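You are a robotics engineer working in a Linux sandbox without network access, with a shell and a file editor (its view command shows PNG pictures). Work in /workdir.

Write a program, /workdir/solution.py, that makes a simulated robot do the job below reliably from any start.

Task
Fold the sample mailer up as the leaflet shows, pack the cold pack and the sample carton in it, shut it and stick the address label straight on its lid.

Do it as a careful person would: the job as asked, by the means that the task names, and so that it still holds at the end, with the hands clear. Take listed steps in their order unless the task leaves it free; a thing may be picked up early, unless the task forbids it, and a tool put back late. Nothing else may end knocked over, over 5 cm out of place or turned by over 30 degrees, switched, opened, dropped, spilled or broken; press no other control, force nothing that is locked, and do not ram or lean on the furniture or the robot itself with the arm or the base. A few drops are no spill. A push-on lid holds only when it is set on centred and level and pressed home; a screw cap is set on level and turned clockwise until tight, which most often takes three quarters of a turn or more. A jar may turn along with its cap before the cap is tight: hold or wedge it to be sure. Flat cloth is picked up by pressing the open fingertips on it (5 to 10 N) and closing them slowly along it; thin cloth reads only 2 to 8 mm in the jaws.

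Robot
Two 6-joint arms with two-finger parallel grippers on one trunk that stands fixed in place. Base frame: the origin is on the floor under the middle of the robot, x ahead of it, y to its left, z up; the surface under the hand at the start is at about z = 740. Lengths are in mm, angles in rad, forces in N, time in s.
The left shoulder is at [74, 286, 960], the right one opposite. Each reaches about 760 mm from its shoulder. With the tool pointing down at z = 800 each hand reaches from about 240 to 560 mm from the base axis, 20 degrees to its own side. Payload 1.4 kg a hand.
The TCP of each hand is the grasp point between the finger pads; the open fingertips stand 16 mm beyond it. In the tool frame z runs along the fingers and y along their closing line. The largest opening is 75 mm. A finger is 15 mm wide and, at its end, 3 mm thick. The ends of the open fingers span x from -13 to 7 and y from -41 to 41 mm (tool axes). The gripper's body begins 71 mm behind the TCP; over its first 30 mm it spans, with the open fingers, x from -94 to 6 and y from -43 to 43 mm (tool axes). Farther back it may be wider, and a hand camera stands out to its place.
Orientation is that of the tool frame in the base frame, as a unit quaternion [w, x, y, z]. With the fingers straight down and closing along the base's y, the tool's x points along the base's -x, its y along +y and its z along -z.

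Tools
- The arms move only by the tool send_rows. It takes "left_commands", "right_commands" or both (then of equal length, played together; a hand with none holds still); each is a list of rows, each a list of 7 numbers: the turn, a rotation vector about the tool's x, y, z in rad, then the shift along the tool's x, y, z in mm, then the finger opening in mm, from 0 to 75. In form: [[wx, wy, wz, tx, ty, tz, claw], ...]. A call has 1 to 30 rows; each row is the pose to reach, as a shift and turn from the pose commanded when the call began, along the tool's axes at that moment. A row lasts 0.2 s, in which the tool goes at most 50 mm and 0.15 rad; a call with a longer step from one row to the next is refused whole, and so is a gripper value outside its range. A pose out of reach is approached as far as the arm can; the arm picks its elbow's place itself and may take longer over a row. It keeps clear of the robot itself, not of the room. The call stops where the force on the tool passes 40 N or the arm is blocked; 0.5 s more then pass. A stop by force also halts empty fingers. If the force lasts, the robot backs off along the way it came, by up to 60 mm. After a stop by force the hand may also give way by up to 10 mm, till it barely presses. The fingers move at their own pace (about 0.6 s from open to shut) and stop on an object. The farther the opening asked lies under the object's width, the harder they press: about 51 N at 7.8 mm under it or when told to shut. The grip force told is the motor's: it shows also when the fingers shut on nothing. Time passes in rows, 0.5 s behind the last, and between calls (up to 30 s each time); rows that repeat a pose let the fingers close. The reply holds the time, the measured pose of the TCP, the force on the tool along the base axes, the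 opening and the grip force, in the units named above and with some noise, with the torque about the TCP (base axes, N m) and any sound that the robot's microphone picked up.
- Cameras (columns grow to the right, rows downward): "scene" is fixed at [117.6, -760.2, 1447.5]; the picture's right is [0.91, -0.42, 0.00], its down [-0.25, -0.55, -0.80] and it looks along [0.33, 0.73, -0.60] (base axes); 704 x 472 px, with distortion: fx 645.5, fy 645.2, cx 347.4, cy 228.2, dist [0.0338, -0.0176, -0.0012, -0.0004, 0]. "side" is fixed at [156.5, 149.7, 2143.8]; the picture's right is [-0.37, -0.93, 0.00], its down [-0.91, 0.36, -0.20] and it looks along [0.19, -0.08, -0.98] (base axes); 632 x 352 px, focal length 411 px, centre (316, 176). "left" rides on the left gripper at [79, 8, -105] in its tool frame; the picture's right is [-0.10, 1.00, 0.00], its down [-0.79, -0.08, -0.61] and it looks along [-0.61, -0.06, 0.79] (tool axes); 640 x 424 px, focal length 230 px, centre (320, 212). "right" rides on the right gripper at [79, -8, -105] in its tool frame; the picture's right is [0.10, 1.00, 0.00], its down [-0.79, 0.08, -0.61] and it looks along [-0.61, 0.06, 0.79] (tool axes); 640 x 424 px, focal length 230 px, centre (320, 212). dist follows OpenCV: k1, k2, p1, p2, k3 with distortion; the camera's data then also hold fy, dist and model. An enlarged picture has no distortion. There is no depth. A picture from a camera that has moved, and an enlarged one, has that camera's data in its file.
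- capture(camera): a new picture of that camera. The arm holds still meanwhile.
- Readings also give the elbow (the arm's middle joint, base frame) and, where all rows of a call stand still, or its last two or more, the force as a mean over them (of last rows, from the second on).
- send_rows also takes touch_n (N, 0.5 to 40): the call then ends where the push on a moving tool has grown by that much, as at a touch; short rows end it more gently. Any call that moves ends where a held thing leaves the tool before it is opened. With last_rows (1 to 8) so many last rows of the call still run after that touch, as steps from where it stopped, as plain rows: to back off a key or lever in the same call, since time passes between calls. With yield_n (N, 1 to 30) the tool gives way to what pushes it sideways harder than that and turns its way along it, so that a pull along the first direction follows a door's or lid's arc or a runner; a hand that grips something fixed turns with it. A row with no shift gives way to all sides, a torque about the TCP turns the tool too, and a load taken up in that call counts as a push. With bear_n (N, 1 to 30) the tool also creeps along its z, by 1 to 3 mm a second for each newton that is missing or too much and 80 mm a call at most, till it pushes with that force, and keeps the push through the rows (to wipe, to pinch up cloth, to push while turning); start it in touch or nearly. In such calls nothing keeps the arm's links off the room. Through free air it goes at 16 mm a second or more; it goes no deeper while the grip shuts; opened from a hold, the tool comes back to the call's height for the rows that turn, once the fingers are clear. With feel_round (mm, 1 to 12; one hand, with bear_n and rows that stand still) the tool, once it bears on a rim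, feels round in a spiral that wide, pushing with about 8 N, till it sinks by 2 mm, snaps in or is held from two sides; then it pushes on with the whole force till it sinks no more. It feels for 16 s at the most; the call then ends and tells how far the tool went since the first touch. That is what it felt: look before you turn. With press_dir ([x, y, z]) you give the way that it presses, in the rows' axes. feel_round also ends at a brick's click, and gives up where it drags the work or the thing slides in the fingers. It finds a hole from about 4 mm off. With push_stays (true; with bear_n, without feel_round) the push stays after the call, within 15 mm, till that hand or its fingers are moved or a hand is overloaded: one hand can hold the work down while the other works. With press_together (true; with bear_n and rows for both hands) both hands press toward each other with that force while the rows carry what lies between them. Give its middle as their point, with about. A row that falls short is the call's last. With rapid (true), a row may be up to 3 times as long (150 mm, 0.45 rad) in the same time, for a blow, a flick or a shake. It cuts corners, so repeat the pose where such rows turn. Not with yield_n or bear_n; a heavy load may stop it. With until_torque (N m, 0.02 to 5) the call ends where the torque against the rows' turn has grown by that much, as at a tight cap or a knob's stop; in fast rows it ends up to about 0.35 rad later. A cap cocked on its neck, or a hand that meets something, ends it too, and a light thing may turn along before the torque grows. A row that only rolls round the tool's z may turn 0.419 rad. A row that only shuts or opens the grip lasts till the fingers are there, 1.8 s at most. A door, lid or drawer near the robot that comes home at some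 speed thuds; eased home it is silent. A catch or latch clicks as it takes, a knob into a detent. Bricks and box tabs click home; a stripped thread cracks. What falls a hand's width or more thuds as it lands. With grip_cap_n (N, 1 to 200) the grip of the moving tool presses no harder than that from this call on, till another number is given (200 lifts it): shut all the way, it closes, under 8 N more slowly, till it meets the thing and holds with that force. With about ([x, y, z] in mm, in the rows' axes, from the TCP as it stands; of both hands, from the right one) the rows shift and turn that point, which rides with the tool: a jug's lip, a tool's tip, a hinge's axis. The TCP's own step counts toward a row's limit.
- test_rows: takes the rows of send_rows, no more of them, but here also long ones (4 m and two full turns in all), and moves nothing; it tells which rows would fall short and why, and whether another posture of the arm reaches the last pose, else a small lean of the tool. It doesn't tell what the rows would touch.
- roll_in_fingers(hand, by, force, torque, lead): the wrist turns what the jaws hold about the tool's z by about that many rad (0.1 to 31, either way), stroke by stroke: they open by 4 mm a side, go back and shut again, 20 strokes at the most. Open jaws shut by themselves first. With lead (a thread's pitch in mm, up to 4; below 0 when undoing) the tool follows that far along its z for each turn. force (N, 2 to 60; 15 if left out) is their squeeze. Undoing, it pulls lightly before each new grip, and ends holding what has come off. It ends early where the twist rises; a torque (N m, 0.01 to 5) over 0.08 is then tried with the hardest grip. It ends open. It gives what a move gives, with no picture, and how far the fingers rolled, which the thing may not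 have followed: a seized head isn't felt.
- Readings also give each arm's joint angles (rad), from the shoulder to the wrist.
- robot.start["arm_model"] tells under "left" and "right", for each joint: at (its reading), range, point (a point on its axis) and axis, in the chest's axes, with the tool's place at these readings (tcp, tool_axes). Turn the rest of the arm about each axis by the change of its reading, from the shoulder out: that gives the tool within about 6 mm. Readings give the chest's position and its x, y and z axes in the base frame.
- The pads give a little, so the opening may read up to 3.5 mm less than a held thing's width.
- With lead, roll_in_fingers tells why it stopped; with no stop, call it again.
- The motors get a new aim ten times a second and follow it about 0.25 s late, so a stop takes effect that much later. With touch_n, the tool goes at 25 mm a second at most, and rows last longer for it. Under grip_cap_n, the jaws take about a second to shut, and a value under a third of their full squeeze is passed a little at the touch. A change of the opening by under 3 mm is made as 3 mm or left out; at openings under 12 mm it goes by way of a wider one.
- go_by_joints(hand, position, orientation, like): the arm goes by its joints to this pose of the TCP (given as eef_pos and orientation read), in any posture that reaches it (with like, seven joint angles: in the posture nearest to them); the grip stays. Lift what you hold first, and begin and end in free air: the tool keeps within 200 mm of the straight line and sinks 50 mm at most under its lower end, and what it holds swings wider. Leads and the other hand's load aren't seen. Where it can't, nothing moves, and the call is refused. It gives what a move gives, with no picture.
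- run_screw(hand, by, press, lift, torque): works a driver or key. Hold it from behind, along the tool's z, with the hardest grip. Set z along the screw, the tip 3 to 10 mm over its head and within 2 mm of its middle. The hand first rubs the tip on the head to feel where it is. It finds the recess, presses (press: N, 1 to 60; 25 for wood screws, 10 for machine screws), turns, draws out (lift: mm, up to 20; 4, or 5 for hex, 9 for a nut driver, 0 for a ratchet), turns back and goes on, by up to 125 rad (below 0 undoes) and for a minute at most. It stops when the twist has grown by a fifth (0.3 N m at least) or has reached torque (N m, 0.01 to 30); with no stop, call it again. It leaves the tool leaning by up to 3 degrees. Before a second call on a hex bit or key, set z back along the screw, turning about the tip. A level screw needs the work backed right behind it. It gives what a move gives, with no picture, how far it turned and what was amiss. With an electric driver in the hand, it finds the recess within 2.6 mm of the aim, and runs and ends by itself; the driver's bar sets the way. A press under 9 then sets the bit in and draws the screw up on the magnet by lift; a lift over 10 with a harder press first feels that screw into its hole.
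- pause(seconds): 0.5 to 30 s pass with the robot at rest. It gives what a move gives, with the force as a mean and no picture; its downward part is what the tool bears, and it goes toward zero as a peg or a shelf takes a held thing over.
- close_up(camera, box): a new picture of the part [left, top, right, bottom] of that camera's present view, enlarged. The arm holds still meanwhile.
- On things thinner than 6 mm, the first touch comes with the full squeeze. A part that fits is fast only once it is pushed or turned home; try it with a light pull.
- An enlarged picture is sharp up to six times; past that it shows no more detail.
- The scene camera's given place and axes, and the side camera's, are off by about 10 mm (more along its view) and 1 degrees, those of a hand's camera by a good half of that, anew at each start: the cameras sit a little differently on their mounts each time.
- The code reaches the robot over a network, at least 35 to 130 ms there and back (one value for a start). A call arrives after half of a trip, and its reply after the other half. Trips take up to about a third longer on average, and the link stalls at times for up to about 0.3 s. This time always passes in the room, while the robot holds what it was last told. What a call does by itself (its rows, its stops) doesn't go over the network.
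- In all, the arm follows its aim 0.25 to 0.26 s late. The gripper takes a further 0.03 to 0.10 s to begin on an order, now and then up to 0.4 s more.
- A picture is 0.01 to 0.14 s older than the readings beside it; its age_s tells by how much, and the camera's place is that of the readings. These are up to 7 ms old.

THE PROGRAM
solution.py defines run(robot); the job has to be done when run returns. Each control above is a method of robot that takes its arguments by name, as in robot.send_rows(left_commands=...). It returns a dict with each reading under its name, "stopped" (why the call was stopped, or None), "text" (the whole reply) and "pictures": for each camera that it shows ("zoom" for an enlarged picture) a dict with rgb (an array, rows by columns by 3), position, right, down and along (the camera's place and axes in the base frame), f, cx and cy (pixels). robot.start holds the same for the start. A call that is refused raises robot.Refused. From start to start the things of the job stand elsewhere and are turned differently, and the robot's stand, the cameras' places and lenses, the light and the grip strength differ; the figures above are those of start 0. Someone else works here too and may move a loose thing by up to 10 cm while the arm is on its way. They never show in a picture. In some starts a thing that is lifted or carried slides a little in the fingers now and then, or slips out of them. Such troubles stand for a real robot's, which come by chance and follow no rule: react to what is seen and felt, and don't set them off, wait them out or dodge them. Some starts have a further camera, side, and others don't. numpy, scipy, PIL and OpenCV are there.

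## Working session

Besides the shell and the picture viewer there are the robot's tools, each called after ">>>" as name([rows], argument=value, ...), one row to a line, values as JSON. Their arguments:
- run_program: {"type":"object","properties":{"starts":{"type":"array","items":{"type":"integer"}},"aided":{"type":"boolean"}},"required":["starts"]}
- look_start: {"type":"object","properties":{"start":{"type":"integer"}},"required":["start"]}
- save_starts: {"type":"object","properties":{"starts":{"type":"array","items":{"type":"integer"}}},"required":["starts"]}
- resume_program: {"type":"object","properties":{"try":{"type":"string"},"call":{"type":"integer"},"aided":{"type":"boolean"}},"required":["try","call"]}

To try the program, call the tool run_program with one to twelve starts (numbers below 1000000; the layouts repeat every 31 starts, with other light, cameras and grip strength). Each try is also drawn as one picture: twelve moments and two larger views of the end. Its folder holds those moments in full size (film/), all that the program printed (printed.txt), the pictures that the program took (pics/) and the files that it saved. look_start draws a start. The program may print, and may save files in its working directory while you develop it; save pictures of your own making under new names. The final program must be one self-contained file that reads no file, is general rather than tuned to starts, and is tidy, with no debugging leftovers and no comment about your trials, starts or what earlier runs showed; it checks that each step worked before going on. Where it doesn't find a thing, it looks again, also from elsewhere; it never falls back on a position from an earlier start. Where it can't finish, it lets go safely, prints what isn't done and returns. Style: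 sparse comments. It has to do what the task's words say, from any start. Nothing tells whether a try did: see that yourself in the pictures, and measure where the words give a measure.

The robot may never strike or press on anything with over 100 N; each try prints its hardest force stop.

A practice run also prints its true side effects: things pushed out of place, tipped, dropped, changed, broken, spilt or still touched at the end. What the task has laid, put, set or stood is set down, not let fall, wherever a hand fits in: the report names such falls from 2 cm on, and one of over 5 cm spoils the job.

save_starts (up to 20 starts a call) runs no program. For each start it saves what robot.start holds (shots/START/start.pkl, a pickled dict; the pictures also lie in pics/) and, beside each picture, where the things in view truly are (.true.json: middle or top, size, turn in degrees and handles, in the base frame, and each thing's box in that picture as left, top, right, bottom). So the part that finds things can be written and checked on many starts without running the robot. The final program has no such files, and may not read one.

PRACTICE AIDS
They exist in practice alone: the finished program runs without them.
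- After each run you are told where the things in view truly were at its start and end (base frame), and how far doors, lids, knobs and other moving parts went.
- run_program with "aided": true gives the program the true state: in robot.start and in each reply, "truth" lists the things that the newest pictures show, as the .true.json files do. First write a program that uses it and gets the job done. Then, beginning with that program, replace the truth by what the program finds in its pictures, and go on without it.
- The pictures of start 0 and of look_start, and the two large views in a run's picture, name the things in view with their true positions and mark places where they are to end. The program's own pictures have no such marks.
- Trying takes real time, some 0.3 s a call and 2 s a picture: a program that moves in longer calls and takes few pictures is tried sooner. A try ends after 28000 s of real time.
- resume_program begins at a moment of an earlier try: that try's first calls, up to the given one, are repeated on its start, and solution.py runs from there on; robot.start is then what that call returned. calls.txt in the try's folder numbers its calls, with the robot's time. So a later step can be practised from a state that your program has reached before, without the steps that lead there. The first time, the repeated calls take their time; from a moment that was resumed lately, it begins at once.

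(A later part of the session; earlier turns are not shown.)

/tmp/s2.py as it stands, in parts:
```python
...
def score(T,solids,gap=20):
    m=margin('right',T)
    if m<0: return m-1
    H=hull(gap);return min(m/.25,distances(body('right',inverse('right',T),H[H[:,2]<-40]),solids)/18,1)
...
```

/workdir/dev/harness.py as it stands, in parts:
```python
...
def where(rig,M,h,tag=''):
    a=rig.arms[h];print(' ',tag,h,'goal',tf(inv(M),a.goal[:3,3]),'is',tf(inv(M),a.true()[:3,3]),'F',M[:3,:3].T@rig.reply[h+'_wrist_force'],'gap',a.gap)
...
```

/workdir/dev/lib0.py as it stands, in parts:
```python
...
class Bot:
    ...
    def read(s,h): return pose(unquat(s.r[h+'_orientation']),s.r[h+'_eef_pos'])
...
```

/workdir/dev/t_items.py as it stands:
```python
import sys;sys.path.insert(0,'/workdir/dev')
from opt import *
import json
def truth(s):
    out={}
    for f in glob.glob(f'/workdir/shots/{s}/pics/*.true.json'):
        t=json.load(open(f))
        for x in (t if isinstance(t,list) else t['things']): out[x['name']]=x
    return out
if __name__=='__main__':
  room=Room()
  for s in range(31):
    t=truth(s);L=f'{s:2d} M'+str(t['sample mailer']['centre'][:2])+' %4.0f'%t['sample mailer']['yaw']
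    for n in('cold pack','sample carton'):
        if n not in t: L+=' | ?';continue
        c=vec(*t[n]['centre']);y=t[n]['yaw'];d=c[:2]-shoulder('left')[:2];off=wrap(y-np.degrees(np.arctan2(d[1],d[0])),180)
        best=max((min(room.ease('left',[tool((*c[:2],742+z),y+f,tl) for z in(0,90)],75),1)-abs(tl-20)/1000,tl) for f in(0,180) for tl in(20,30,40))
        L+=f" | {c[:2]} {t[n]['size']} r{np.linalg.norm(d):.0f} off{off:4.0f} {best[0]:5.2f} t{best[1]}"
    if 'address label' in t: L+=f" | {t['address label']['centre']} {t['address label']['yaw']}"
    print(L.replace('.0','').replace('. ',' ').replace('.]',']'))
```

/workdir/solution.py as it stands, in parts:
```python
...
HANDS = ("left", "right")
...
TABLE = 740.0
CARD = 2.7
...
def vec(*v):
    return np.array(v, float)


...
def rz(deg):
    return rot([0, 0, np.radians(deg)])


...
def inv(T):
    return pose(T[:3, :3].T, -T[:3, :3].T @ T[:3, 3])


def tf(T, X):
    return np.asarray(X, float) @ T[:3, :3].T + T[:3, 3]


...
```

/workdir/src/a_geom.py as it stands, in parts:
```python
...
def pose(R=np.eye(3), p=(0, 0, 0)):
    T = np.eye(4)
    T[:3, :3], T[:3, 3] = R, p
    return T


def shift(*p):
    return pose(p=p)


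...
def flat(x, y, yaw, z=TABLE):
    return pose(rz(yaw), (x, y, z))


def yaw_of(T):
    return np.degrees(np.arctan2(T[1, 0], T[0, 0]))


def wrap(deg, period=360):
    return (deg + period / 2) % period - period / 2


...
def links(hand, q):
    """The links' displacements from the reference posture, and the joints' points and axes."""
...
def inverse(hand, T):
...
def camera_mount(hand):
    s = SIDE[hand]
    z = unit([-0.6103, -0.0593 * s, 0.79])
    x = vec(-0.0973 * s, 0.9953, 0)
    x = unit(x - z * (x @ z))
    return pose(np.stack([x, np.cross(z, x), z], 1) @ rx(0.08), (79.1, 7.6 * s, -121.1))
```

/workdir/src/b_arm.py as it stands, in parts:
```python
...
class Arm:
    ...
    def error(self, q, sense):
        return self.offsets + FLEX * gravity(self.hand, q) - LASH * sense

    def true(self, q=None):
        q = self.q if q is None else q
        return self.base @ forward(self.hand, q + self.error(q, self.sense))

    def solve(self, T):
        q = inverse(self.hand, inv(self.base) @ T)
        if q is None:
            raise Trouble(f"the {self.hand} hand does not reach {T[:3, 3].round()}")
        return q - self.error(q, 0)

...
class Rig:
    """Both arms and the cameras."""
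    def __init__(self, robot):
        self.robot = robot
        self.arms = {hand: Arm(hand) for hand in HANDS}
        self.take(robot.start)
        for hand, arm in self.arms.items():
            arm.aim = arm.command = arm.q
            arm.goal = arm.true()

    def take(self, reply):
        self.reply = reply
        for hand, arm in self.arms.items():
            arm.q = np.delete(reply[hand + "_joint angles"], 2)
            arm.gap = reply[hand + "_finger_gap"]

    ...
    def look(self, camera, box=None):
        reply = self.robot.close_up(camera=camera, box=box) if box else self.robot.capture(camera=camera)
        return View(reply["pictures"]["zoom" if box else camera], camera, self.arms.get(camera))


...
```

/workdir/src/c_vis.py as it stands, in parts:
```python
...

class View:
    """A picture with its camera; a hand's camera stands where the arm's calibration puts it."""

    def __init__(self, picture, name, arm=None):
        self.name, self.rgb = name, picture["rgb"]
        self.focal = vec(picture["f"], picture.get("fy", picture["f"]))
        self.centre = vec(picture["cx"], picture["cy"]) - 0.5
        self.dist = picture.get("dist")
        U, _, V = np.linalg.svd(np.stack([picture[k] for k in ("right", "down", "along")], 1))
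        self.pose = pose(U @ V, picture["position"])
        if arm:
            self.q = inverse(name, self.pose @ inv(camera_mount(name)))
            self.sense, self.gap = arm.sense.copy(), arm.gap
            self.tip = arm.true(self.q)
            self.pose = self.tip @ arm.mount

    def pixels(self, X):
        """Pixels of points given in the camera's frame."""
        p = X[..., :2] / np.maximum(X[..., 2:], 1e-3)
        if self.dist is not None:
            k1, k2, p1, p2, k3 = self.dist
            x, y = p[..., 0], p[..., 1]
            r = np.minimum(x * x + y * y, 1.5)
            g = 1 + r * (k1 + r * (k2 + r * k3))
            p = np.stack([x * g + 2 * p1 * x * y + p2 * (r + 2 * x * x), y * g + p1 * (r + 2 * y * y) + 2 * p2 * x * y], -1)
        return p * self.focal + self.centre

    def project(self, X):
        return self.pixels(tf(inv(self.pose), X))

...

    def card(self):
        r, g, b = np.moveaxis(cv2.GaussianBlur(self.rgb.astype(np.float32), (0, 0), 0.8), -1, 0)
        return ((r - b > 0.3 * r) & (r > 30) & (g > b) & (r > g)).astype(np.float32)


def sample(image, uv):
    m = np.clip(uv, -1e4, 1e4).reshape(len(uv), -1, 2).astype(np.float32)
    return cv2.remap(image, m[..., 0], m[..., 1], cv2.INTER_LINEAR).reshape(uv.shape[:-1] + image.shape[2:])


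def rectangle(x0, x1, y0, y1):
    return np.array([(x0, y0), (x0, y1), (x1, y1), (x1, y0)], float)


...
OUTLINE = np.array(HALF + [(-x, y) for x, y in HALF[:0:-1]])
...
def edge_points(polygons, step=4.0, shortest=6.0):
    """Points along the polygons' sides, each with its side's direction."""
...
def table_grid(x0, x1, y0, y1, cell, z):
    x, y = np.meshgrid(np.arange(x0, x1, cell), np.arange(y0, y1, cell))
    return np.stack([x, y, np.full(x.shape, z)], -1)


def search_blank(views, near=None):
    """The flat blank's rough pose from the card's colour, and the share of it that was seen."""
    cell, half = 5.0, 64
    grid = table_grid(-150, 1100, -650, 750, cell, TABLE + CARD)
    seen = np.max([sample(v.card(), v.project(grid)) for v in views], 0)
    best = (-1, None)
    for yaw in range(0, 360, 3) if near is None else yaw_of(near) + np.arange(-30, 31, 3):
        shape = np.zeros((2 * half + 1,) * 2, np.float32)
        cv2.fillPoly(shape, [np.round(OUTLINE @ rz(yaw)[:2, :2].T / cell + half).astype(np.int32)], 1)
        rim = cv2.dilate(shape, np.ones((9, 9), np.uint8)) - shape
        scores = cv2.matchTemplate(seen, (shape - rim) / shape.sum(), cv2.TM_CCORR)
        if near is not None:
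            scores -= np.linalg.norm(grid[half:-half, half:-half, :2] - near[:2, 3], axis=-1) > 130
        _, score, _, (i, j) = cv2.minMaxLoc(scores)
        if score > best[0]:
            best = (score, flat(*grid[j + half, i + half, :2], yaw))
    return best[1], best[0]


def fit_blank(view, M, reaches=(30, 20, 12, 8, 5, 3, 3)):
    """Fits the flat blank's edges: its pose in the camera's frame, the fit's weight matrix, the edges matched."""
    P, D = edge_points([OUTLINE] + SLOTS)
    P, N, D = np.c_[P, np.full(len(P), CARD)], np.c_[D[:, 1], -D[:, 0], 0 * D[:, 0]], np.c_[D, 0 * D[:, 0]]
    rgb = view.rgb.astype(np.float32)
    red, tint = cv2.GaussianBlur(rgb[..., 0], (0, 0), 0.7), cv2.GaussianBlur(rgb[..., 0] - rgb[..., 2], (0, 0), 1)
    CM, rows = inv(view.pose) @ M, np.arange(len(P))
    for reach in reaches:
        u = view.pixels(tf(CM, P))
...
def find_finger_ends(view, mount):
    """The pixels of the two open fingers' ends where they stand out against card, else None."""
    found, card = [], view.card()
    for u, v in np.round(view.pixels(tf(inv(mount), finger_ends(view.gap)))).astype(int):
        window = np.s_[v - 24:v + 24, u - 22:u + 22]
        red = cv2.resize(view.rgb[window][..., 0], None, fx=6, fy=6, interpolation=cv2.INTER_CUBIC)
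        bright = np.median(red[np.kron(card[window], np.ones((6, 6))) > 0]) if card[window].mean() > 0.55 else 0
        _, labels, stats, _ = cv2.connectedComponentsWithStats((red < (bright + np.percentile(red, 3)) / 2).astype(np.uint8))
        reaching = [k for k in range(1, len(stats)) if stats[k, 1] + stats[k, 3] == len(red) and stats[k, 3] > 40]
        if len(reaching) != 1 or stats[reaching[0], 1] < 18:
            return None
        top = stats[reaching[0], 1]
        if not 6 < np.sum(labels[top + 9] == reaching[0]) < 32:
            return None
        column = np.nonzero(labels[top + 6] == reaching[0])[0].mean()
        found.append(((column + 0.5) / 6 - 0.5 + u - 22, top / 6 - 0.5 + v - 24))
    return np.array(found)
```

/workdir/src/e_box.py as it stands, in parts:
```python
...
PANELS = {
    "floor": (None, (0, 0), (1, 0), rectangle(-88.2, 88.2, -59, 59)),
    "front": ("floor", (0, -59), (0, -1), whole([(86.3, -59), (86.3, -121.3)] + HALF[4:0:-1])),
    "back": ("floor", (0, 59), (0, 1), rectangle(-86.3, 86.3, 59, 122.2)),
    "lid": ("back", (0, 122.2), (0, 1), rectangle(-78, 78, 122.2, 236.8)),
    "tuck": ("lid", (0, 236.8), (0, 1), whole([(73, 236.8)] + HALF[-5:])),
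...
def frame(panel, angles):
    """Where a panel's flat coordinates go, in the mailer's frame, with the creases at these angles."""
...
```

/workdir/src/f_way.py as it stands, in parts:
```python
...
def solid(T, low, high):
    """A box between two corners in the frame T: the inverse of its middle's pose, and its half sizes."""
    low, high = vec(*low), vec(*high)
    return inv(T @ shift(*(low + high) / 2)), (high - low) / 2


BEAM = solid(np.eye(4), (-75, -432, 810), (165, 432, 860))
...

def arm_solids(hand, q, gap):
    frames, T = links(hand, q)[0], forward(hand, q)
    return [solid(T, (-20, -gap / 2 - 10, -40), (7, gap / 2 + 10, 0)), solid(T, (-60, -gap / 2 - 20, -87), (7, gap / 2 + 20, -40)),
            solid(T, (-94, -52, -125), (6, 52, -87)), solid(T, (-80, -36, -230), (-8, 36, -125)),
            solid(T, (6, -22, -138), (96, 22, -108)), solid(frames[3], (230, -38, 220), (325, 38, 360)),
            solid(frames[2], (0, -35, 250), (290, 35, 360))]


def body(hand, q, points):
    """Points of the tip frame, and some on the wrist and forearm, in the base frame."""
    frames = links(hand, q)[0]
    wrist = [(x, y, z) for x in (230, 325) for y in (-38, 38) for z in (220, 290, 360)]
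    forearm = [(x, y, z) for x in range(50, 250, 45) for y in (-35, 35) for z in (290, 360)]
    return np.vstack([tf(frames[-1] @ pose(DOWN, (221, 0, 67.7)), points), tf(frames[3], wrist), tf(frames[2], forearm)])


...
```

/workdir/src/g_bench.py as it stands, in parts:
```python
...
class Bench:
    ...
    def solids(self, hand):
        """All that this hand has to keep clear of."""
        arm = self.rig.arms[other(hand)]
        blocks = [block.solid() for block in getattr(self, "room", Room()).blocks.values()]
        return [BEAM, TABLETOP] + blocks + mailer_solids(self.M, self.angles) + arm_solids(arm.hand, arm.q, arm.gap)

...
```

View /workdir/tmp/m.png

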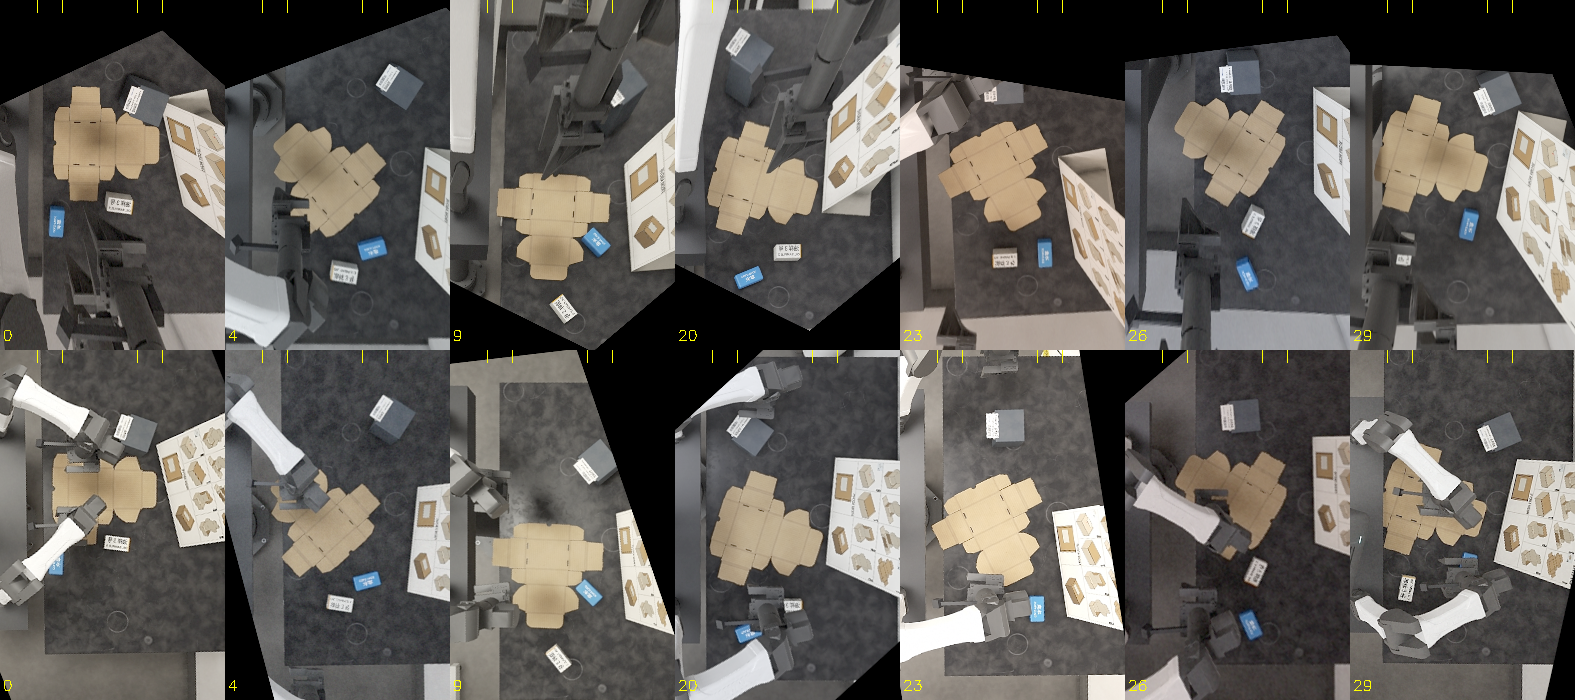

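```bash
cd /workdir; grep -n "Survey(" dev/*.py | cut -c1-80; sed -n 1,14p dev/e5.py; cat dev/t_push.py; cat dev/t_find.py; sed -n 1,12p runs/019*/printed.txt | cut -c1-200
```

```text
dev/e4.py:2:    robot=Counted(robot);rig=Rig(robot);sv=Survey(rig)
dev/e5.py:6:    robot=Counted(robot);rig=Rig(robot);sv=Survey(rig)
UP=vec(0,0,1)
def facing(d,tilt,x):
    d=unit(d);z=d*np.sin(np.radians(tilt))-UP*np.cos(np.radians(tilt));x=unit(x-z*(z@x));return np.stack([x,np.cross(z,x),z],1)
def at(R,P,c=(0,0,0)): return pose(R,P-R@vec(*c))
def run(robot):
    robot=Counted(robot);rig=Rig(robot);sv=Survey(rig)
    rig.fixed={k:View(p,k) for k,p in robot.start['pictures'].items() if k not in HANDS}
    sv.moved(search_blank([View(p,k) for k,p in robot.start['pictures'].items()])[0])
    for h in HANDS: rig.jump(h,park(h))
    for h in HANDS:
        sv.tour(h,6);t=time.time();print(sv.solve(),time.time()-t,sv.places,[s[4] is not None for s in sv.sights])
        rig.follow(free=True,**{h:[to(park(h),45)]})
    checkpoint('cal',robot,(rig,sv))
    M=sv.blank()
import sys,time;sys.path.insert(0,'dev')
from lay import *
np.set_printoptions(precision=0,suppress=True)
rng=np.random.default_rng(0)
def room_of(s):
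    d=truth(s);room=Room();room.edge=vec(0,250)
    t=d['address label'];room.blocks['feeder']=Block(flat(*t['centre'][:2],t['yaw'])@shift(0,50,0),(58,70),78)
    room.blocks['leaflet']=Block(flat(850,50,0),(130,280),200)
    return d,room
if __name__=='__main__':
  for s in range(31):
    d,room=room_of(s);m=d['sample mailer'];M=flat(*m['centre'][:2],m['yaw'])
    rim=np.r_[RIM*(1,1),RIM+(45,0)]
    goal=next(g for g in(flat(385,y,-90) for y in range(0,200,10)) if room.blocks['feeder'].beside(tf(g,np.c_[rim,rim[:,0]*0])).min()>15)
    t=time.time();log=[];near=99
    for k in range(16):
        if np.linalg.norm((M-goal)[:2,3])<10 and abs(wrap(yaw_of(M)+90))<3.5: break
        for st in plan_strokes(room,M,goal):
            h,poses=stroke_poses(room,M,*st)
            if h: break
        else: log.append('NONE');break
        e=st[2][-1];L=np.linalg.norm(carried(e,st[0][None])[0]-st[0]);q=st[0]
        n=rng.normal()*.15*L/300+rng.normal()*.01
        M=M@flat(e[0],e[1],np.degrees(e[2]),0)@shift(*q,0)@flat(*rng.normal(size=2)*3,np.degrees(n),0)@shift(*-q,0);log.append(h[0]+str(int(L)))
        near=min(near,min(b.beside(tf(M,np.c_[RIM,RIM[:,0]*0])).min() for b in room.blocks.values()))
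    print(s,int(m['yaw']),goal[1,3],' '.join(log),'near',int(near),'%.1fs'%((time.time()-t)/max(1,len(log))))
import pickle,json,time,glob
exec(''.join(open(f'/workdir/src/{n}.py').read() for n in('a_geom','b_arm','c_vis')))
def truth(s):
    return {t['name']:t for f in glob.glob(f'shots/{s}/pics/*.true.json') for t in json.load(open(f))['things']}
for s in range(31):
    st=pickle.load(open(f'shots/{s}/start.pkl','rb'));t=truth(s)['sample mailer'];t0=time.time()
    V=[View(p,k) for k,p in st['pictures'].items() if k!='side'];M,sc=search_blank(V)
    o=f"{s} {sc:.2f} {M[:2,3]-t['centre'][:2]} {wrap(yaw_of(M)-t['yaw']):.0f} {time.time()-t0:.1f}s"
    for v in V: o+=f" {v.name}:{fit_blank(v,M)[2]}"
    print(o)
left [-103.  126.] want [402.6  28.7] -95.95969110871715 got [401.4  43.3] -94.67457144943701
 ([405.0, 45.0, 742.0], -94.0, 0) FW=-0 BW=-0 LFE=0 RFE=0 LBE=0 RBE=0 LO=0 LT=0 LI=0 RO=-0 RT=0
left [-147.   66.] want [384.3  21.5] -88.86314467996901 got [388.7  23.5] -88.67607229948571
 ([391.0, 24.0, 742.0], -88.0, 0) FW=-0 BW=-0 LFE=0 RFE=0 LBE=0 RBE=0 LO=0 LT=0 LI=0 RO=0 RT=0
2.1270947045453585 [array([440.1, 109.7, -89.1]), array([389.4,  22.1, -88.9])]
CK placed 47 46s
  hold right goal [ 45.  -35.    2.7] is [ 48.1 -37.1  -1.9] F [ 2.  -2.8 16.6] gap 0.0
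  walk left goal [-122.9   88.    44.5] is [-124.2   88.5   34. ] F [-4.1  1.2  2.5] gap 0.0
ear ([393.0, 23.0, 741.0], -89.0, 0) FW=0 RFE=0 LBE=16 RBE=0 LO=-0 LT=0 LI=0 RO=0 RT=0 RI=0 LW=0
CK ear 52 67s
   left goal [-86.   96.8  11.5] is [-90.9  97.3   4.5] F [-0.6  0.8 -0.2] gap 0.0
shovel ([393.0, 23.0, 741.0], -89.0, 0) FW=0 BW=-0 RFE=0 LBE=46 LO=-0 LT=0 LI=0 RO=0 RT=0 RI=0 LW=0
```

```bash
cd /workdir; cp -r src src_old; python3 - <<'E'
import re
s=open('src/c_vis.py').read()
a=s.index('class View:');b=s.index('    def pixels(self, X)')
s=s[:a]+'''class View:
    """A picture with its camera, which stands where the calibration puts it."""

    def __init__(self, picture, name, rig):
        self.name, self.rgb = name, picture["rgb"]
        self.focal = vec(picture["f"], picture.get("fy", picture["f"]))
        self.centre = vec(picture["cx"], picture["cy"]) - 0.5
        self.dist = picture.get("dist")
        U, _, V = np.linalg.svd(np.stack([picture[k] for k in ("right", "down", "along")], 1))
        self.told = pose(U @ V, picture["position"])
        self.robot = [BEAM] + rig.arms["left"].solids() + rig.arms["right"].solids()
        if name in HANDS:
            arm = rig.arms[name]
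            self.q = inverse(name, self.told @ inv(camera_mount(name)))
            self.q = arm.q if self.q is None else self.q
            self.sense, self.gap = arm.sense.copy(), arm.gap
            self.pose = arm.true(self.q) @ arm.mount
        else:
            self.pose = rig.mounts[name] @ self.told

'''+s[b:]
a=s.index('    def card(self):');b=s.index('def sample(')
s=s[:a]+'''    def open(self):
        """1 where the robot does not stand in the picture."""
        mask = np.ones(self.rgb.shape[:2], np.float32)
        lattice = np.stack(np.meshgrid(*[np.linspace(-1, 1, 6)] * 3), -1).reshape(-1, 3)
        for F, half in self.robot:
            X = tf(inv(F @ self.pose), lattice * half)
            if (X[:, 2] > 8).any() and (abs(tf(F, self.pose[:3, 3])) > half + 8).any():
                corners = np.clip(self.pixels(X[X[:, 2] > 8]), -3e4, 3e4).astype(np.int32)
                cv2.fillConvexPoly(mask, cv2.convexHull(corners), 0)
        return mask

    def mask(self, colour):
        r, g, b = np.moveaxis(cv2.GaussianBlur(self.rgb.astype(np.float32), (0, 0), 0.8), -1, 0)
        card = (r - b > 0.3 * r) & (r > 30) & (g > b) & (r > g)
        if colour == "white":
            least = np.minimum(r, b)
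            return ((least > 0.52 * max(170, np.percentile(least, 99.7))) & ~card).astype(np.float32)
        return (card if colour == "card" else (b - r > 0.42 * b) & (b > 50)).astype(np.float32)


'''+s[b:]
s=s.replace('view.card()','view.mask("card")')
a=s.index('def search_blank(');b=s.index('def fit_blank(')
s=s[:a]+'''def match(seen, grid, outline, yaws, near=None):
    """The pose in which the outline covers most of what is seen on the grid and its rim least, and its score."""
    cell = grid[0, 1, 0] - grid[0, 0, 0]
    half = int(np.linalg.norm(outline, axis=1).max() / cell) + 5
    seen = np.pad(seen.astype(np.float32), half)
    best = (None, -np.inf)
    for yaw in yaws:
        shape = np.zeros((2 * half + 1,) * 2, np.float32)
        cv2.fillPoly(shape, [np.round(outline @ rz(yaw)[:2, :2].T / cell + half).astype(np.int32)], 1)
        rim = cv2.dilate(shape, np.ones((9, 9), np.uint8)) - shape
        scores = cv2.matchTemplate(seen, shape / shape.sum() - rim / max(shape.sum(), rim.sum()), cv2.TM_CCORR)
        if near is not None:
            scores -= np.linalg.norm(grid[..., :2] - near[:2, 3], axis=-1) > 130
        _, score, _, (i, j) = cv2.minMaxLoc(scores)
        if score > best[1]:
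            best = (flat(*grid[j, i, :2], yaw), score)
    return best


def search_blank(views, near=None):
    """The flat blank's rough pose from the card's colour, and the share of it that was seen."""
    grid = table_grid(0, 900, -500, 600, 5, TABLE + CARD)
    seen = np.max([sample(v.mask("card"), v.project(grid)) for v in views], 0)
    return match(seen, grid, OUTLINE, range(0, 360, 3) if near is None else yaw_of(near) + np.arange(-30, 31, 3), near)


'''+s[b:]
s=s.replace('''    return cv2.remap(image, m[..., 0]''','''    return cv2.remap(image, m[..., 0]''')
s+='''

# Each loose thing: its colour, its length and width, and the height of its middle over the table.
THINGS = {"cold pack": ("blue", 100, 54, 9), "sample carton": ("white", 96, 52, 9.5), "address label": ("white", 90, 44, 76)}


def sightings(view, name, plane=None):
    """Poses of patches with the thing's colour and size, on the table's side where it is fetched or on a given plane."""
    colour, length, width, height = THINGS[name]
    if plane is None:
        plane, region = shift(0, 0, TABLE + height), (150, 820, -620, -20) if name == "address label" else (150, 820, -60, 760)
    else:
        region = (-100, 100, -100, 100)
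    grid = table_grid(*region, 1, 0)
    mask = (sample(view.mask(colour), view.project(tf(plane, grid))) > 0.5).astype(np.uint8)
    mask = cv2.morphologyEx(mask, cv2.MORPH_CLOSE, cv2.getStructuringElement(cv2.MORPH_ELLIPSE, (13, 13)))
    found = []
    for contour in cv2.findContours(mask, cv2.RETR_EXTERNAL, cv2.CHAIN_APPROX_SIMPLE)[0]:
        middle, sides, angle = cv2.minAreaRect(contour)
        T = plane @ flat(*(middle + grid[0, 0, :2]), wrap(angle + 90 * (sides[1] > sides[0]), 180), 0)
        ray = inv(T)[:3, :3] @ (T[:3, 3] - view.pose[:3, 3])
        flanks = 2 * height * (height < 20) * abs(ray[:2] / ray[2])
        extra = vec(max(sides) - length, min(sides) - width)
        slack = 4 + 1.5 * np.linalg.norm(ray) / view.focal[0]
        full = cv2.contourArea(cv2.convexHull(contour)) > 0.8 * sides[0] * sides[1]
        if full and (extra > -slack).all() and (extra < flanks + slack).all():
            found.append(T)
    return found


def find_straight_edge(views, images, region, length, turn):
    """Where the images rise along the base's x over a straight stretch of the table's plane, and how clearly."""
    grid = table_grid(*region, 4, TABLE)
    total, count = 0, 0
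    for view, image in zip(views, images):
        near, far = view.project(grid - (7, 0, 0)), view.project(grid + (7, 0, 0))
        shown = view.open() * (1 - cv2.dilate(view.mask("card"), np.ones((3, 3))))
        weight = (sample(shown, near) * sample(shown, far) > 0.99) * (tf(inv(view.pose), grid)[..., 2] > 50)
        total, count = total + weight * np.clip(sample(image, far) - sample(image, near), -1, 1), count + weight
    return match(total / (count + 0.5), grid, rectangle(-4, 4, -length / 2, length / 2), np.arange(-turn, turn + 1, 1.5))


def find_leaflet(views):
    return find_straight_edge(views, [v.mask("white") for v in views], (570, 900, -500, 600), 400, 21)


def find_table_edge(views):
    darkness = [-4 * np.log(cv2.GaussianBlur(v.rgb.mean(-1, dtype=np.float32), (0, 0), 1) + 5) for v in views]
    return find_straight_edge(views, darkness, (130, 350, -450, 550), 900, 6)
'''
open('src/c_vis.py','w').write(s)

s=open('src/b_arm.py').read()
s=s.replace('''    def solve(self, T):
        q = inverse''','''    def solids(self):
        """Boxes round the fingers, the gripper, its camera and the links."""
        q, half = self.q + self.error(self.q, self.sense), self.gap / 2
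        T, frames = self.true(), [self.base @ F for F in links(self.hand, q)[0]]
        fingers = [solid(T, (back, s * (half - 1), -far), (8, s * (half + thick), -near)) for s in (-1, 1)
                   for back, thick, near, far in ((-14, 8, -1, 18), (-28, 14, 18, 42), (-62, 22, 42, 87))]
        return fingers + [
            solid(T, (-94, -52, -125), (6, 52, -80)), solid(T, (-80, -36, -230), (-8, 36, -125)),
            solid(T, (6, -22, -138), (96, 22, -108)), solid(frames[3], (230, -38, 220), (325, 38, 360)),
            solid(frames[2], (-20, -38, 240), (290, 38, 360)), solid(frames[1], (-25, -45, -40), (65, 45, 290))]

    def solve(self, T):
        q = inverse''')
s=s.replace('''        self.take(robot.start)
''','''        self.mounts = {name: np.eye(4) for name in robot.start["pictures"] if name not in HANDS}
        self.heard = ""
        self.take(robot.start)
''').replace('''        self.reply = reply
''','''        self.reply = reply
        self.heard += str(reply.get("heard") or "")
''').replace('''camera, self.arms.get(camera))''','''camera, self)''')
open('src/b_arm.py','w').write(s)

s=open('src/f_way.py').read()
a=s.index('def arm_solids(');b=s.index('def body(')
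s=s[:a]+s[b:]
s=s.replace("(high - low) / 2\n","abs(high - low) / 2\n")
open('src/f_way.py','w').write(s)
s=open('src/g_bench.py').read()
s=s.replace("arm_solids(arm.hand, arm.q, arm.gap)","arm.solids()")
open('src/g_bench.py','w').write(s)
E
cat > dev/t_things.py <<'E'
import sys;sys.path.insert(0,'/workdir/dev')
from t_items import *
import pickle,time
for s in range(31):
    st=pickle.load(open(f'/workdir/shots/{s}/start.pkl','rb'));t=truth(s);rig=Rig(type('R',(),{'start':st}));t0=time.time()
    V=[View(p,k,rig) for k,p in st['pictures'].items()];o=f'{s:2d}'
    for n in THINGS:
        o+=' |'
        for v in V:
            for T in sightings(v,n):
                d=np.linalg.norm(T[:2,3]-t[n]['centre'][:2]);o+=f" {v.name[:2]}{d:.0f}/{wrap(yaw_of(T)-t[n]['yaw'],180):.0f}"
    for W in ([V[0]],V):
        L,a=find_leaflet(W);E,c=find_table_edge(W)
        o+=f' | L{L[0,3]:.0f},{L[1,3]:.0f},{yaw_of(L):.0f} {a:.2f} E{E[0,3]:.0f},{yaw_of(E):.0f} {c:.2f}'
    print(o)
E
python3 dev/t_things.py
```

```text
 0 | sc39/1 ri27/1 le6/-3 | sc40/-1 ri20/-0 le17/-3 le279/80 si9/-0 | si17/-1 | L742,-4,-13 0.48 E218,-2 0.33 | L738,-8,-13 0.36 E222,-2 0.25
 1 | sc25/-0 ri44/-0 si5/3 | sc27/2 ri22/-3 si4/-0 | si12/-1 | L806,-12,6 0.49 E158,0 0.26 | L806,-12,6 0.37 E270,-2 0.32
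 2 | sc41/-0 si26/-1 | ri32/6 le20/-2 | sc19/1 ri22/1 si22/-1 | L754,36,12 0.55 E270,0 0.37 | L758,20,12 0.26 E262,2 0.36
 3 | sc5/1 ri88/-5 le7/-1 | sc6/1 ri56/-1 si14/-1 | sc23/1 | L802,-4,-9 0.59 E290,0 0.20 | L802,-4,-9 0.62 E274,-2 0.30
 4 | si2/-0 | sc80/-0 ri20/8 si5/-1 | si14/-1 | L830,148,4 0.55 E318,-6 0.13 | L830,152,4 0.43 E278,0 0.27
 5 | sc33/1 le5/6 si6/1 | sc41/1 si4/1 | si6/0 | L746,100,-3 0.47 E226,0 0.28 | L754,84,-4 0.25 E230,0 0.27
 6 | sc20/-1 ri30/-4 | sc20/0 ri38/-3 le7/-2 | si16/1 | L786,56,12 0.51 E282,0 0.32 | L786,64,12 0.47 E274,-2 0.27
 7 | sc22/0 si8/-1 | sc22/-1 ri31/-1 si14/-1 | ri25/1 le77/-1 si4/0 | L762,220,-6 0.57 E230,0 0.26 | L762,204,-6 0.48 E234,-2 0.32
 8 | sc5/0 ri17/-3 le2/2 | sc3/1 ri35/-2 le9/4 si8/1 | | L674,-100,-6 0.06 E186,0 0.15 | L670,-100,-7 0.33 E186,0 0.42
 9 | sc33/1 le25/5 si12/0 | sc25/1 le20/5 si11/-0 | | L758,200,-4 0.57 E258,2 0.43 | L750,224,0 0.33 E170,0 0.26
10 | sc44/0 ri57/-2 si11/-0 | ri37/-2 le17/3 si14/2 | ri39/2 | L718,-24,13 0.36 E190,4 0.12 | L726,-60,15 0.25 E210,-2 0.25
11 | sc8/1 le24/-2 si16/1 | sc10/-0 le13/-2 si15/0 | le62/-2 si17/0 | L754,92,0 0.53 E238,0 0.32 | L750,100,0 0.41 E218,0 0.16
12 | sc14/-1 le6/-3 si7/1 | sc23/-1 ri11/-1 le10/-0 si8/0 | sc14/-1 | L758,-36,7 0.32 E262,-2 0.18 | L758,-24,9 0.56 E278,-2 0.39
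13 | sc24/-1 ri27/0 le25/-2 | sc25/-0 le9/-4 | sc43/-1 le69/-5 | L802,288,6 0.56 E326,0 0.30 | L802,284,6 0.35 E322,2 0.33
14 | sc6/-0 ri39/3 si13/10 | sc5/1 le15/-3 si11/-0 | si8/-1 | L738,80,2 0.48 E218,0 0.25 | L746,76,0 0.21 E214,-2 0.25
15 | sc6/-0 ri23/3 si7/0 | sc5/-2 le20/-2 si7/0 | ri29/1 | L654,268,-4 0.37 E182,3 0.11 | L654,256,-3 0.33 E178,3 0.28
16 | sc11/-0 ri39/-3 si17/2 | sc18/-1 ri43/-1 le14/1 | sc17/0 ri28/-2 | L750,-244,13 0.57 E222,0 0.31 | L754,-260,13 0.32 E222,-2 0.41
17 | le15/4 si15/1 | sc22/-1 le20/2 si15/-1 | sc49/-2 si8/-0 | L706,-24,12 0.30 E282,2 0.08 | L742,32,12 0.22 E234,0 0.26
18 | sc30/-1 | sc25/-1 ri11/1 le7/1 | si4/0 | L754,140,3 0.59 E234,0 0.39 | L754,140,3 0.46 E230,0 0.41
19 | sc6/1 ri22/2 le18/-1 | sc2/0 ri24/-0 le14/-1 | ri16/1 le18/1 | L750,-4,-10 0.53 E170,-3 0.12 | L746,-20,-10 0.41 E226,2 0.21
20 | sc13/-2 le29/-1 | sc15/-1 | si7/-1 | L646,44,3 0.45 E266,4 0.09 | L674,-28,4 0.27 E174,0 0.34
21 | sc10/-0 ri76/3 le51/-1 si2/0 | sc8/-0 le49/2 si2/-0 | sc25/-1 si5/-0 | L758,176,-3 0.49 E286,0 0.16 | L758,192,-3 0.51 E278,0 0.23
22 | sc38/1 ri41/-1 si5/-1 | sc34/0 si5/-1 | si10/-1 | L654,116,15 0.43 E198,0 0.22 | L674,136,12 0.30 E218,-2 0.21
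23 | sc44/-3 si9/-1 | sc38/-2 le10/-4 | | L714,188,-10 0.21 E250,-3 0.20 | L846,-408,-7 0.19 E242,-3 0.22
24 | sc10/-1 le36/-6 si10/-1 | sc5/2 le23/-5 | sc3/4 si9/-1 | L710,112,9 0.45 E230,0 0.26 | L710,100,9 0.36 E246,-4 0.20
25 | sc48/0 ri10/-0 le5/2 si14/-1 | ri11/-1 le6/1 si16/1 | ri32/-0 si10/0 | L750,72,12 0.44 E238,0 0.28 | L750,76,12 0.31 E246,-3 0.16
26 | sc16/1 ri23/-3 le32/1 si4/0 | sc8/1 le22/1 si5/0 | ri18/-2 si4/0 | L802,-96,0 0.55 E326,0 0.20 | L802,-96,-2 0.51 E326,-2 0.21
27 | le6/-2 si11/-1 | sc18/0 le7/-2 | le52/-3 si12/-1 | L710,40,2 0.51 E198,0 0.35 | L718,4,-3 0.30 E202,-2 0.21
28 | sc58/0 ri47/2 | ri36/-87 le17/1 | sc31/1 si18/-1 | L654,60,10 0.52 E206,0 0.20 | L654,60,10 0.36 E238,2 0.33
29 | sc26/0 le6/-0 | ri25/-4 le10/0 si1/0 | le39/-1 si3/0 | L678,4,12 0.58 E170,6 0.09 | L670,0,13 0.30 E178,-2 0.29
30 | sc36/-1 ri4/1 le16/3 | sc29/1 le27/2 si10/-1 | si17/-1 | L714,176,10 0.47 E258,0 0.30 | L714,176,10 0.28 E226,0 0.21
```

```bash
cd /workdir; cat > tmp/t.py <<'E'
import sys;sys.path.insert(0,'/workdir/dev')
from t_items import *
import pickle
ims=[]
for s,c in ((0,'scene'),(1,'scene'),(4,'scene'),(5,'scene'),(8,'scene'),(8,'side'),(9,'side'),(23,'side'),(22,'scene'),(30,'scene'),(20,'scene'),(0,'right')):
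    st=pickle.load(open(f'/workdir/shots/{s}/start.pkl','rb'));t=truth(s)['address label'];rig=Rig(type('R',(),{'start':st}))
    v=View(st['pictures'][c],c,rig);g=table_grid(-65,65,-65,65,1,0)+t['centre'];u=v.project(g)
    ims.append(np.vstack([sample(v.rgb,u)[:,:,::-1],np.repeat((255*sample(v.mask('white'),u)).astype(np.uint8)[...,None],3,2)]))
cv2.imwrite('/workdir/tmp/m.png',np.hstack(ims))
E
python3 tmp/t.py
```

```text
(no output)
```

View /workdir/tmp/m.png

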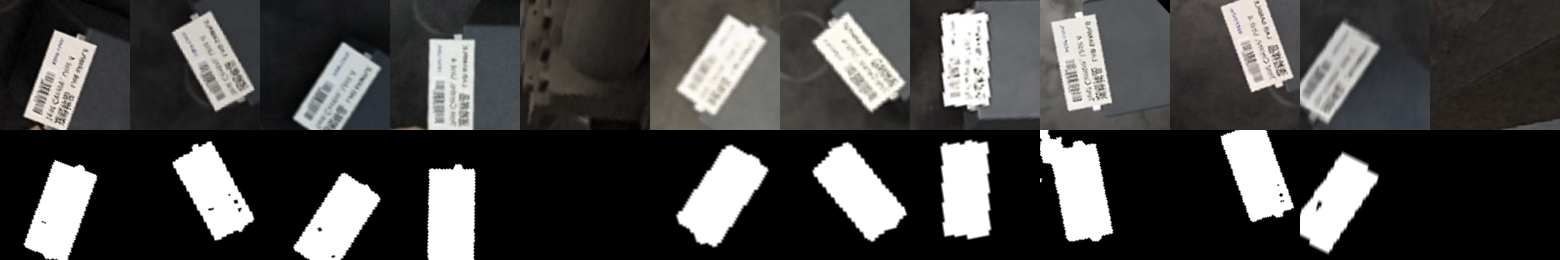

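```bash
cd /workdir; python3 - <<'E'
s=open('src/c_vis.py').read()
s=s.replace('def mask(self, colour):','def mask(self, colour, level=0.52):').replace('least > 0.52 *','least > level *')
a=s.index('def sightings(');b=s.index('def find_straight_edge(')
s=s[:a]+'''def corners_of(name):
    _, length, width, height = THINGS[name]
    return np.array([(*p, z) for p in rectangle(-length / 2, length / 2, -width / 2, width / 2) for z in (-1, 1)]) * (1, 1, height % 76)


def bounds(points):
    """The smallest rectangle round points: its pose, with x along it, and its sides."""
    middle, sides, angle = cv2.minAreaRect(np.float32(points))
    return flat(*middle, wrap(angle + 90 * (sides[1] > sides[0]), 180), 0), np.sort(sides)


def sighting(view, name, near=None):
    """The pose of the patch with the thing's colour and size: in the plane of near, else on its side of the table."""
    colour, _, _, height = THINGS[name]
    plane = shift(0, 0, TABLE + height) if near is None else near
    region = (-90, 90, -70, 70) if near is not None else (150, 820, -620, -20) if height > 50 else (150, 820, -60, 760)
    grid, eye = table_grid(*region, 1, 0), tf(inv(plane), view.pose[:3, 3])
    pixels, disc = view.project(tf(plane, grid)), cv2.getStructuringElement(cv2.MORPH_ELLIPSE, (13, 13))
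    for level in (0.52, 0.7):
        mask = (sample(view.mask(colour, level), pixels) > 0.5).astype(np.uint8)
        mask = cv2.morphologyEx(cv2.morphologyEx(mask, cv2.MORPH_CLOSE, disc), cv2.MORPH_OPEN, disc)
        for contour in cv2.findContours(mask, cv2.RETR_EXTERNAL, cv2.CHAIN_APPROX_SIMPLE)[0]:
            seen, sides = bounds(contour[:, 0] + grid[0, 0, :2])
            T = seen
            for _ in range(3):
                X = tf(T, corners_of(name))
                drawn, due = bounds((eye + (X - eye) * eye[2] / (eye[2] - X[:, 2:]))[:, :2])
                T = flat(*(T + seen - drawn)[:2, 3], yaw_of(T) + wrap(yaw_of(seen) - yaw_of(drawn), 180), 0)
            slack = 5 + 1.5 * np.linalg.norm(T[:3, 3] - eye) / view.focal[0]
            if abs(sides - due).max() < slack and cv2.contourArea(cv2.convexHull(contour)) > 0.8 * sides.prod():
                return plane @ T
    return None


'''+s[b:]
open('src/c_vis.py','w').write(s)
E
cat > src/e_fit.py <<'E'


# ---------------------------------------------------------------- finding the partly folded mailer

CREASES = list(PANELS)[1:]


def lineage(panel):
    return [] if panel is None else [panel] + lineage(PANELS[panel][0])


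def panel_rim(outline):
    """Points on an outline, each with its outward direction."""
    P, D = edge_points([outline], 5)
    return P, np.c_[D[:, 1], -D[:, 0]] * np.sign(cv2.contourArea(np.float32(outline), True))


RIMS = [panel_rim(outline) for *_, outline in PANELS.values()]
CHARTS = [cv2.fillPoly(np.zeros((640, 640), np.uint8), [np.int32(np.round((outline + 320) * 16))], 1, shift=4) for *_, outline in PANELS.values()]
MOVES = np.array([[crease in lineage(panel) for crease in CREASES] for panel in PANELS])


class Outlines:
    """The edges of the mailer's panels that a picture should show, and what it does show across them."""

    def __init__(self, view):
        rgb = cv2.GaussianBlur(view.rgb.astype(np.float32), (0, 0), 0.8)
        self.view, self.red, self.tint = view, rgb[..., 0].copy(), rgb[..., 0] - rgb[..., 2]
        self.card, self.open = view.mask("card"), view.open()

    def expect(self, frames):
        """The edges' points, the directions across them, their panels, and which of them have no card behind."""
        eye, parts = self.view.pose[:3, 3], []
        for k, (F, (P, N)) in enumerate(zip(frames, RIMS)):
            e = tf(inv(F), eye)
            facing = np.sum((e[:2] - P) * N, 1) > 0
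            X, side = np.c_[P, CARD * (facing != (e[2] > CARD / 2))], np.c_[N, 0 * facing]
            across = np.cross(X - e, np.c_[-N[:, 1], N[:, 0], 0 * facing])
            across /= np.linalg.norm(across, axis=1)[:, None]
            across *= np.sign(np.sum(across * (side + (0, 0, 1) * (X[:, 2:] - CARD / 2)), 1))[:, None]
            parts.append((tf(F, X), across @ F[:3, :3].T, np.full(len(P), k)))
        X, N, panel = map(np.concatenate, zip(*parts))
        shown = sample(self.open, self.view.project(X)) > 0.99
        X, N, panel = X[shown], N[shown], panel[shown]
        probes, behind = np.stack([X, X + 3 * N]), []
        for F, chart in zip(frames, CHARTS):
            e, ray = tf(inv(F), eye), (probes - eye) @ F[:3, :3]
            t = (CARD / 2 - e[2]) / (ray[..., 2] + 1e-9)
            cell = np.clip(e[:2] + t[..., None] * ray[..., :2] + 320.5, 0, 639).astype(int)
            behind.append(np.where((t > 0) & (chart[cell[..., 1], cell[..., 0]] > 0), (t - 1) * np.linalg.norm(ray, axis=-1), np.inf))
        behind = np.array(behind)
        behind[panel, :, np.arange(len(X))] = np.inf
        depth, ground = behind[:, 1].min(0), behind[:, 1].argmin(0)
        normals = np.array([F[:3, 2] for F in frames])
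        marked = (depth > 10) | (abs(np.sum(normals[panel] * normals[ground], 1)) < 0.85)
        kept = (behind[:, 0].min(0) > -4) & (depth > -5) & marked
        return X[kept], N[kept], panel[kept], np.isinf(depth[kept])

    def find(self, X, N, outer, reach):
        """For each point, how far across its edge the picture has one, and how clear that is (0 to 1)."""
        s = np.arange(-reach - 3, reach + 3.01, 0.5)
        u = self.view.project(X)
        pixels = u[:, None] + (self.view.project(X + N) - u)[:, None] * s[:, None]
        red, tint, card, free = (sample(image, pixels) for image in (self.red, self.tint, self.card, self.open))
        s, rows = s[6:-6], np.arange(len(X))
        silhouette = (tint[:, 4:-8] - tint[:, 8:-4]) * card[:, :-12] * (1 - card[:, 12:]) / (0.4 * tint.max(1, keepdims=True) + 8)
        shading = abs(red[:, 4:-8] - red[:, 8:-4]) * card[:, :-12] / (0.3 * red.max(1, keepdims=True) + 8)
        drop = np.where(outer[:, None], silhouette, shading) * (free[:, 12:] > 0.99)
        k = np.clip(np.argmax(drop * (1 - 0.4 * abs(s) / reach), 1), 1, len(s) - 2)
        before, peak, after = drop[rows, k - 1], drop[rows, k], drop[rows, k + 1]
        offset = s[k] + 0.25 * np.clip((before - after) / np.minimum(before - 2 * peak + after, -1e-3), -2, 2)
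        return offset, np.clip(1.5 * peak - 0.2, 0, 1) * np.where(outer, 1, 0.6)


def frames_of(M, angles):
    return [M @ frame(panel, angles) for panel in PANELS]


def search_place(pictures, M, angles, reach, turn):
    """The place near M at which the silhouette fits the card's colour best."""
    steps = np.arange(-reach, reach + 1, 5.0)
    shifts = np.array([(x, y, 0) for x in steps for y in steps])
    edges, best = [], (-np.inf, M)
    for picture in pictures:
        X, N, _, outer = picture.expect(frames_of(M, angles))
        every = slice(None, None, 1 + int(outer.sum() / 120))
        if outer.any():
            edges.append((picture, tf(inv(M), np.stack([X - 4 * N, X + 4 * N])[:, outer][:, every])))
    for yaw in np.arange(-turn, turn + 1, 3.0):
        T, scores = M @ pose(rz(yaw)), -np.linalg.norm(shifts, axis=1) / 50 - abs(yaw) / 20
        for picture, probes in edges:
            inside, outside = sample(picture.card, picture.view.project(tf(T, probes)[:, None] + shifts[:, None]))
            scores = scores + np.sum(inside * (1 - outside), 1)
        best = max(best, (scores.max(), shift(*shifts[scores.argmax()]) @ T), key=lambda b: b[0])
    return best[1]


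def search_angle(pictures, M, angles, crease):
    """The angle of a crease at which the edges that move with it are seen best."""
    tried, scores = angles.get(crease, 0) + np.arange(-100, 101, 3.0), []
    tried = tried[(tried > -25) & (tried < 150)]
    for angle in tried:
        frames, score = frames_of(M, {**angles, crease: angle}), -abs(angle - angles.get(crease, 0)) / 25
        for picture in pictures:
            X, N, panel, outer = picture.expect(frames)
            own = panel == list(PANELS).index(crease)
            if own.any():
                score += np.sum(picture.find(X[own], N[own], outer[own], 2)[1] - np.where(outer[own], 0.35, 0.17))
        scores.append(score)
    return tried[np.argmax(scores)]


def refine(pictures, M, angles, spreads, reaches):
    """Fits place and angles to the edges; also gives the share of the silhouette that then lies on one."""
    start, count = vec(*[angles.get(c, 0) for c in CREASES]), len(CREASES)
    stiffness = np.r_[1e-4, 1e-4, 1e-3, 1 / spreads ** 2, np.full(3 * len(pictures), 1.0)]
    x = np.zeros(len(stiffness))
    for reach in reaches:
        now = flat(*(M[:2, 3] + x[:2]), yaw_of(M) + x[2])
        frames = frames_of(now, dict(zip(CREASES, start + x[3:3 + count])))
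        pivots = np.array([tf(F, (*p, CARD / 2)) for F, (_, p, _, _) in zip(frames, PANELS.values())])[1:]
        axes = np.array([F[:3, :3] @ (d[1], -d[0], 0) for F, (_, _, d, _) in zip(frames, PANELS.values())])[1:]
        rows = []
        for k, picture in enumerate(pictures):
            X, N, panel, outer = picture.expect(frames)
            if len(X):
                own = slice(3 + count + 3 * k, 6 + count + 3 * k)
                J = np.zeros((len(X), len(x)))
                J[:, :2], J[:, own] = N[:, :2], N
                J[:, 2] = np.radians(np.cross(X - now[:3, 3], N)[:, 2])
                J[:, 3:3 + count] = np.radians(np.sum(np.cross(X[:, None] - pivots, N[:, None]) * axes, -1)) * MOVES[panel]
                rows.append((J, *picture.find(X + x[own], N, outer, reach), outer))
        if not rows:
            return M, angles, 0
        J, offset, clear, outer = map(np.concatenate, zip(*rows))
        step = np.zeros(len(x))
        for softness in (0.6, 0.35, 0.25, 0.25):
            w = 0.3 * clear / (1 + ((offset - J @ step) / (softness * reach + 0.3)) ** 2) ** 2
            step = np.linalg.solve(J.T @ (J * w[:, None]) + np.diag(stiffness), J.T @ (w * offset) - stiffness * x)
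        x = x + step
    share = np.sum(outer & (clear > 0.2) & (abs(offset - J @ step) < 1.5)) / (outer.sum() + 20)
    return flat(*(M[:2, 3] + x[:2]), yaw_of(M) + x[2]), dict(zip(CREASES, start + x[3:3 + count])), share


def fit_mailer(views, M, angles, loose, far=False):
    """The mailer's place and angles, of which the loose ones may be far off, and how well they fit (0 to 1)."""
    pictures = [Outlines(view) for view in views]
    spreads = vec(*[15 if crease in loose else 5 for crease in CREASES])
    M = search_place(pictures, M, angles, *((125, 36) if far else (30, 9)))
    M, rough, _ = refine(pictures, M, angles, spreads, (8, 6, 4))
    for crease in sorted(loose, key=lambda c: len(lineage(c))):
        rough[crease] = search_angle(pictures, M, {**rough, crease: angles.get(crease, 0)}, crease)
    return refine(pictures, M, {**angles, **{c: rough[c] for c in ("front", "back", "lid", *loose)}}, spreads, (8, 6, 4, 3, 2, 2))
E
python3 - <<'E'
s=open('/workdir/dev/t_things.py').read()
s=s.replace("for T in sightings(v,n):","for T in [T for T in [sighting(v,n)] if T is not None]:")
s=s[:s.index("    for W in")]+"    print(o)\n"
open('/workdir/dev/t_things.py','w').write(s)
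E
python3 dev/t_things.py | awk '{print}' | sed 's/\/-*[0-9]*//g' | paste - - | cut -c1-200
```

```text
 0 | sc38 ri26 le6 | le277 si9 | sc16 le28 si17	 1 | sc25 si5 | si4 | sc19 si12
 2 | si27 | | sc19 ri21 si22	 3 | sc4 le8 si14 | si14 | sc23 si21
 4 | si2 | si5 | sc30 si14	 5 | sc33 ri72 le6 si6 | ri68 si4 | sc20 si6
 6 | sc20 ri29 | sc20 | sc40 si16	 7 | sc22 si8 | sc23 ri33 si16 | ri25 le77 si4
 8 | sc4 ri16 le3 si6 | sc2 le12 si9 | sc391 ri20 si6	 9 | sc33 le24 si12 | sc25 le21 si12 | si14
10 | sc44 si12 | le18 si15 | sc18 ri39 si5	11 | sc7 le26 si16 | le15 si15 | sc5 le60 si17
12 | sc14 le6 si7 | ri12 le9 | sc14 le12 si9	13 | sc24 ri27 le27 si14 | le11 | sc43 le69 si11
14 | sc6 si13 | si11 | si8	15 | sc6 ri24 si7 | si7 | ri28 si3
16 | sc11 ri38 | le14 | sc17 ri27 si18	17 | le14 si15 | le18 si17 | sc49 si8
18 | sc29 | sc24 ri10 le6 | si4	19 | sc6 ri22 le20 | sc2 ri25 le14 | sc12 ri16 le18 si13
20 | sc14 | | sc31 ri16 si8	21 | sc10 le53 si1 | sc7 si3 | sc25 si4
22 | sc38 si6 | si5 | ri23 si10	23 | si9 | le10 | ri5 si11
24 | le36 si10 | le22 | sc3 si9	25 | sc48 ri12 le4 si15 | si16 | sc17 ri32 si10
26 | sc17 ri22 le33 si3 | le23 si4 | sc9 ri18 si3	27 | le7 | le6 | le52 si12
28 | ri45 | le18 | sc31 ri24 si18	29 | sc26 le7 | si1 | sc6 le39 si3
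30 | ri4 le17 | si10 | ri1 si17	
```

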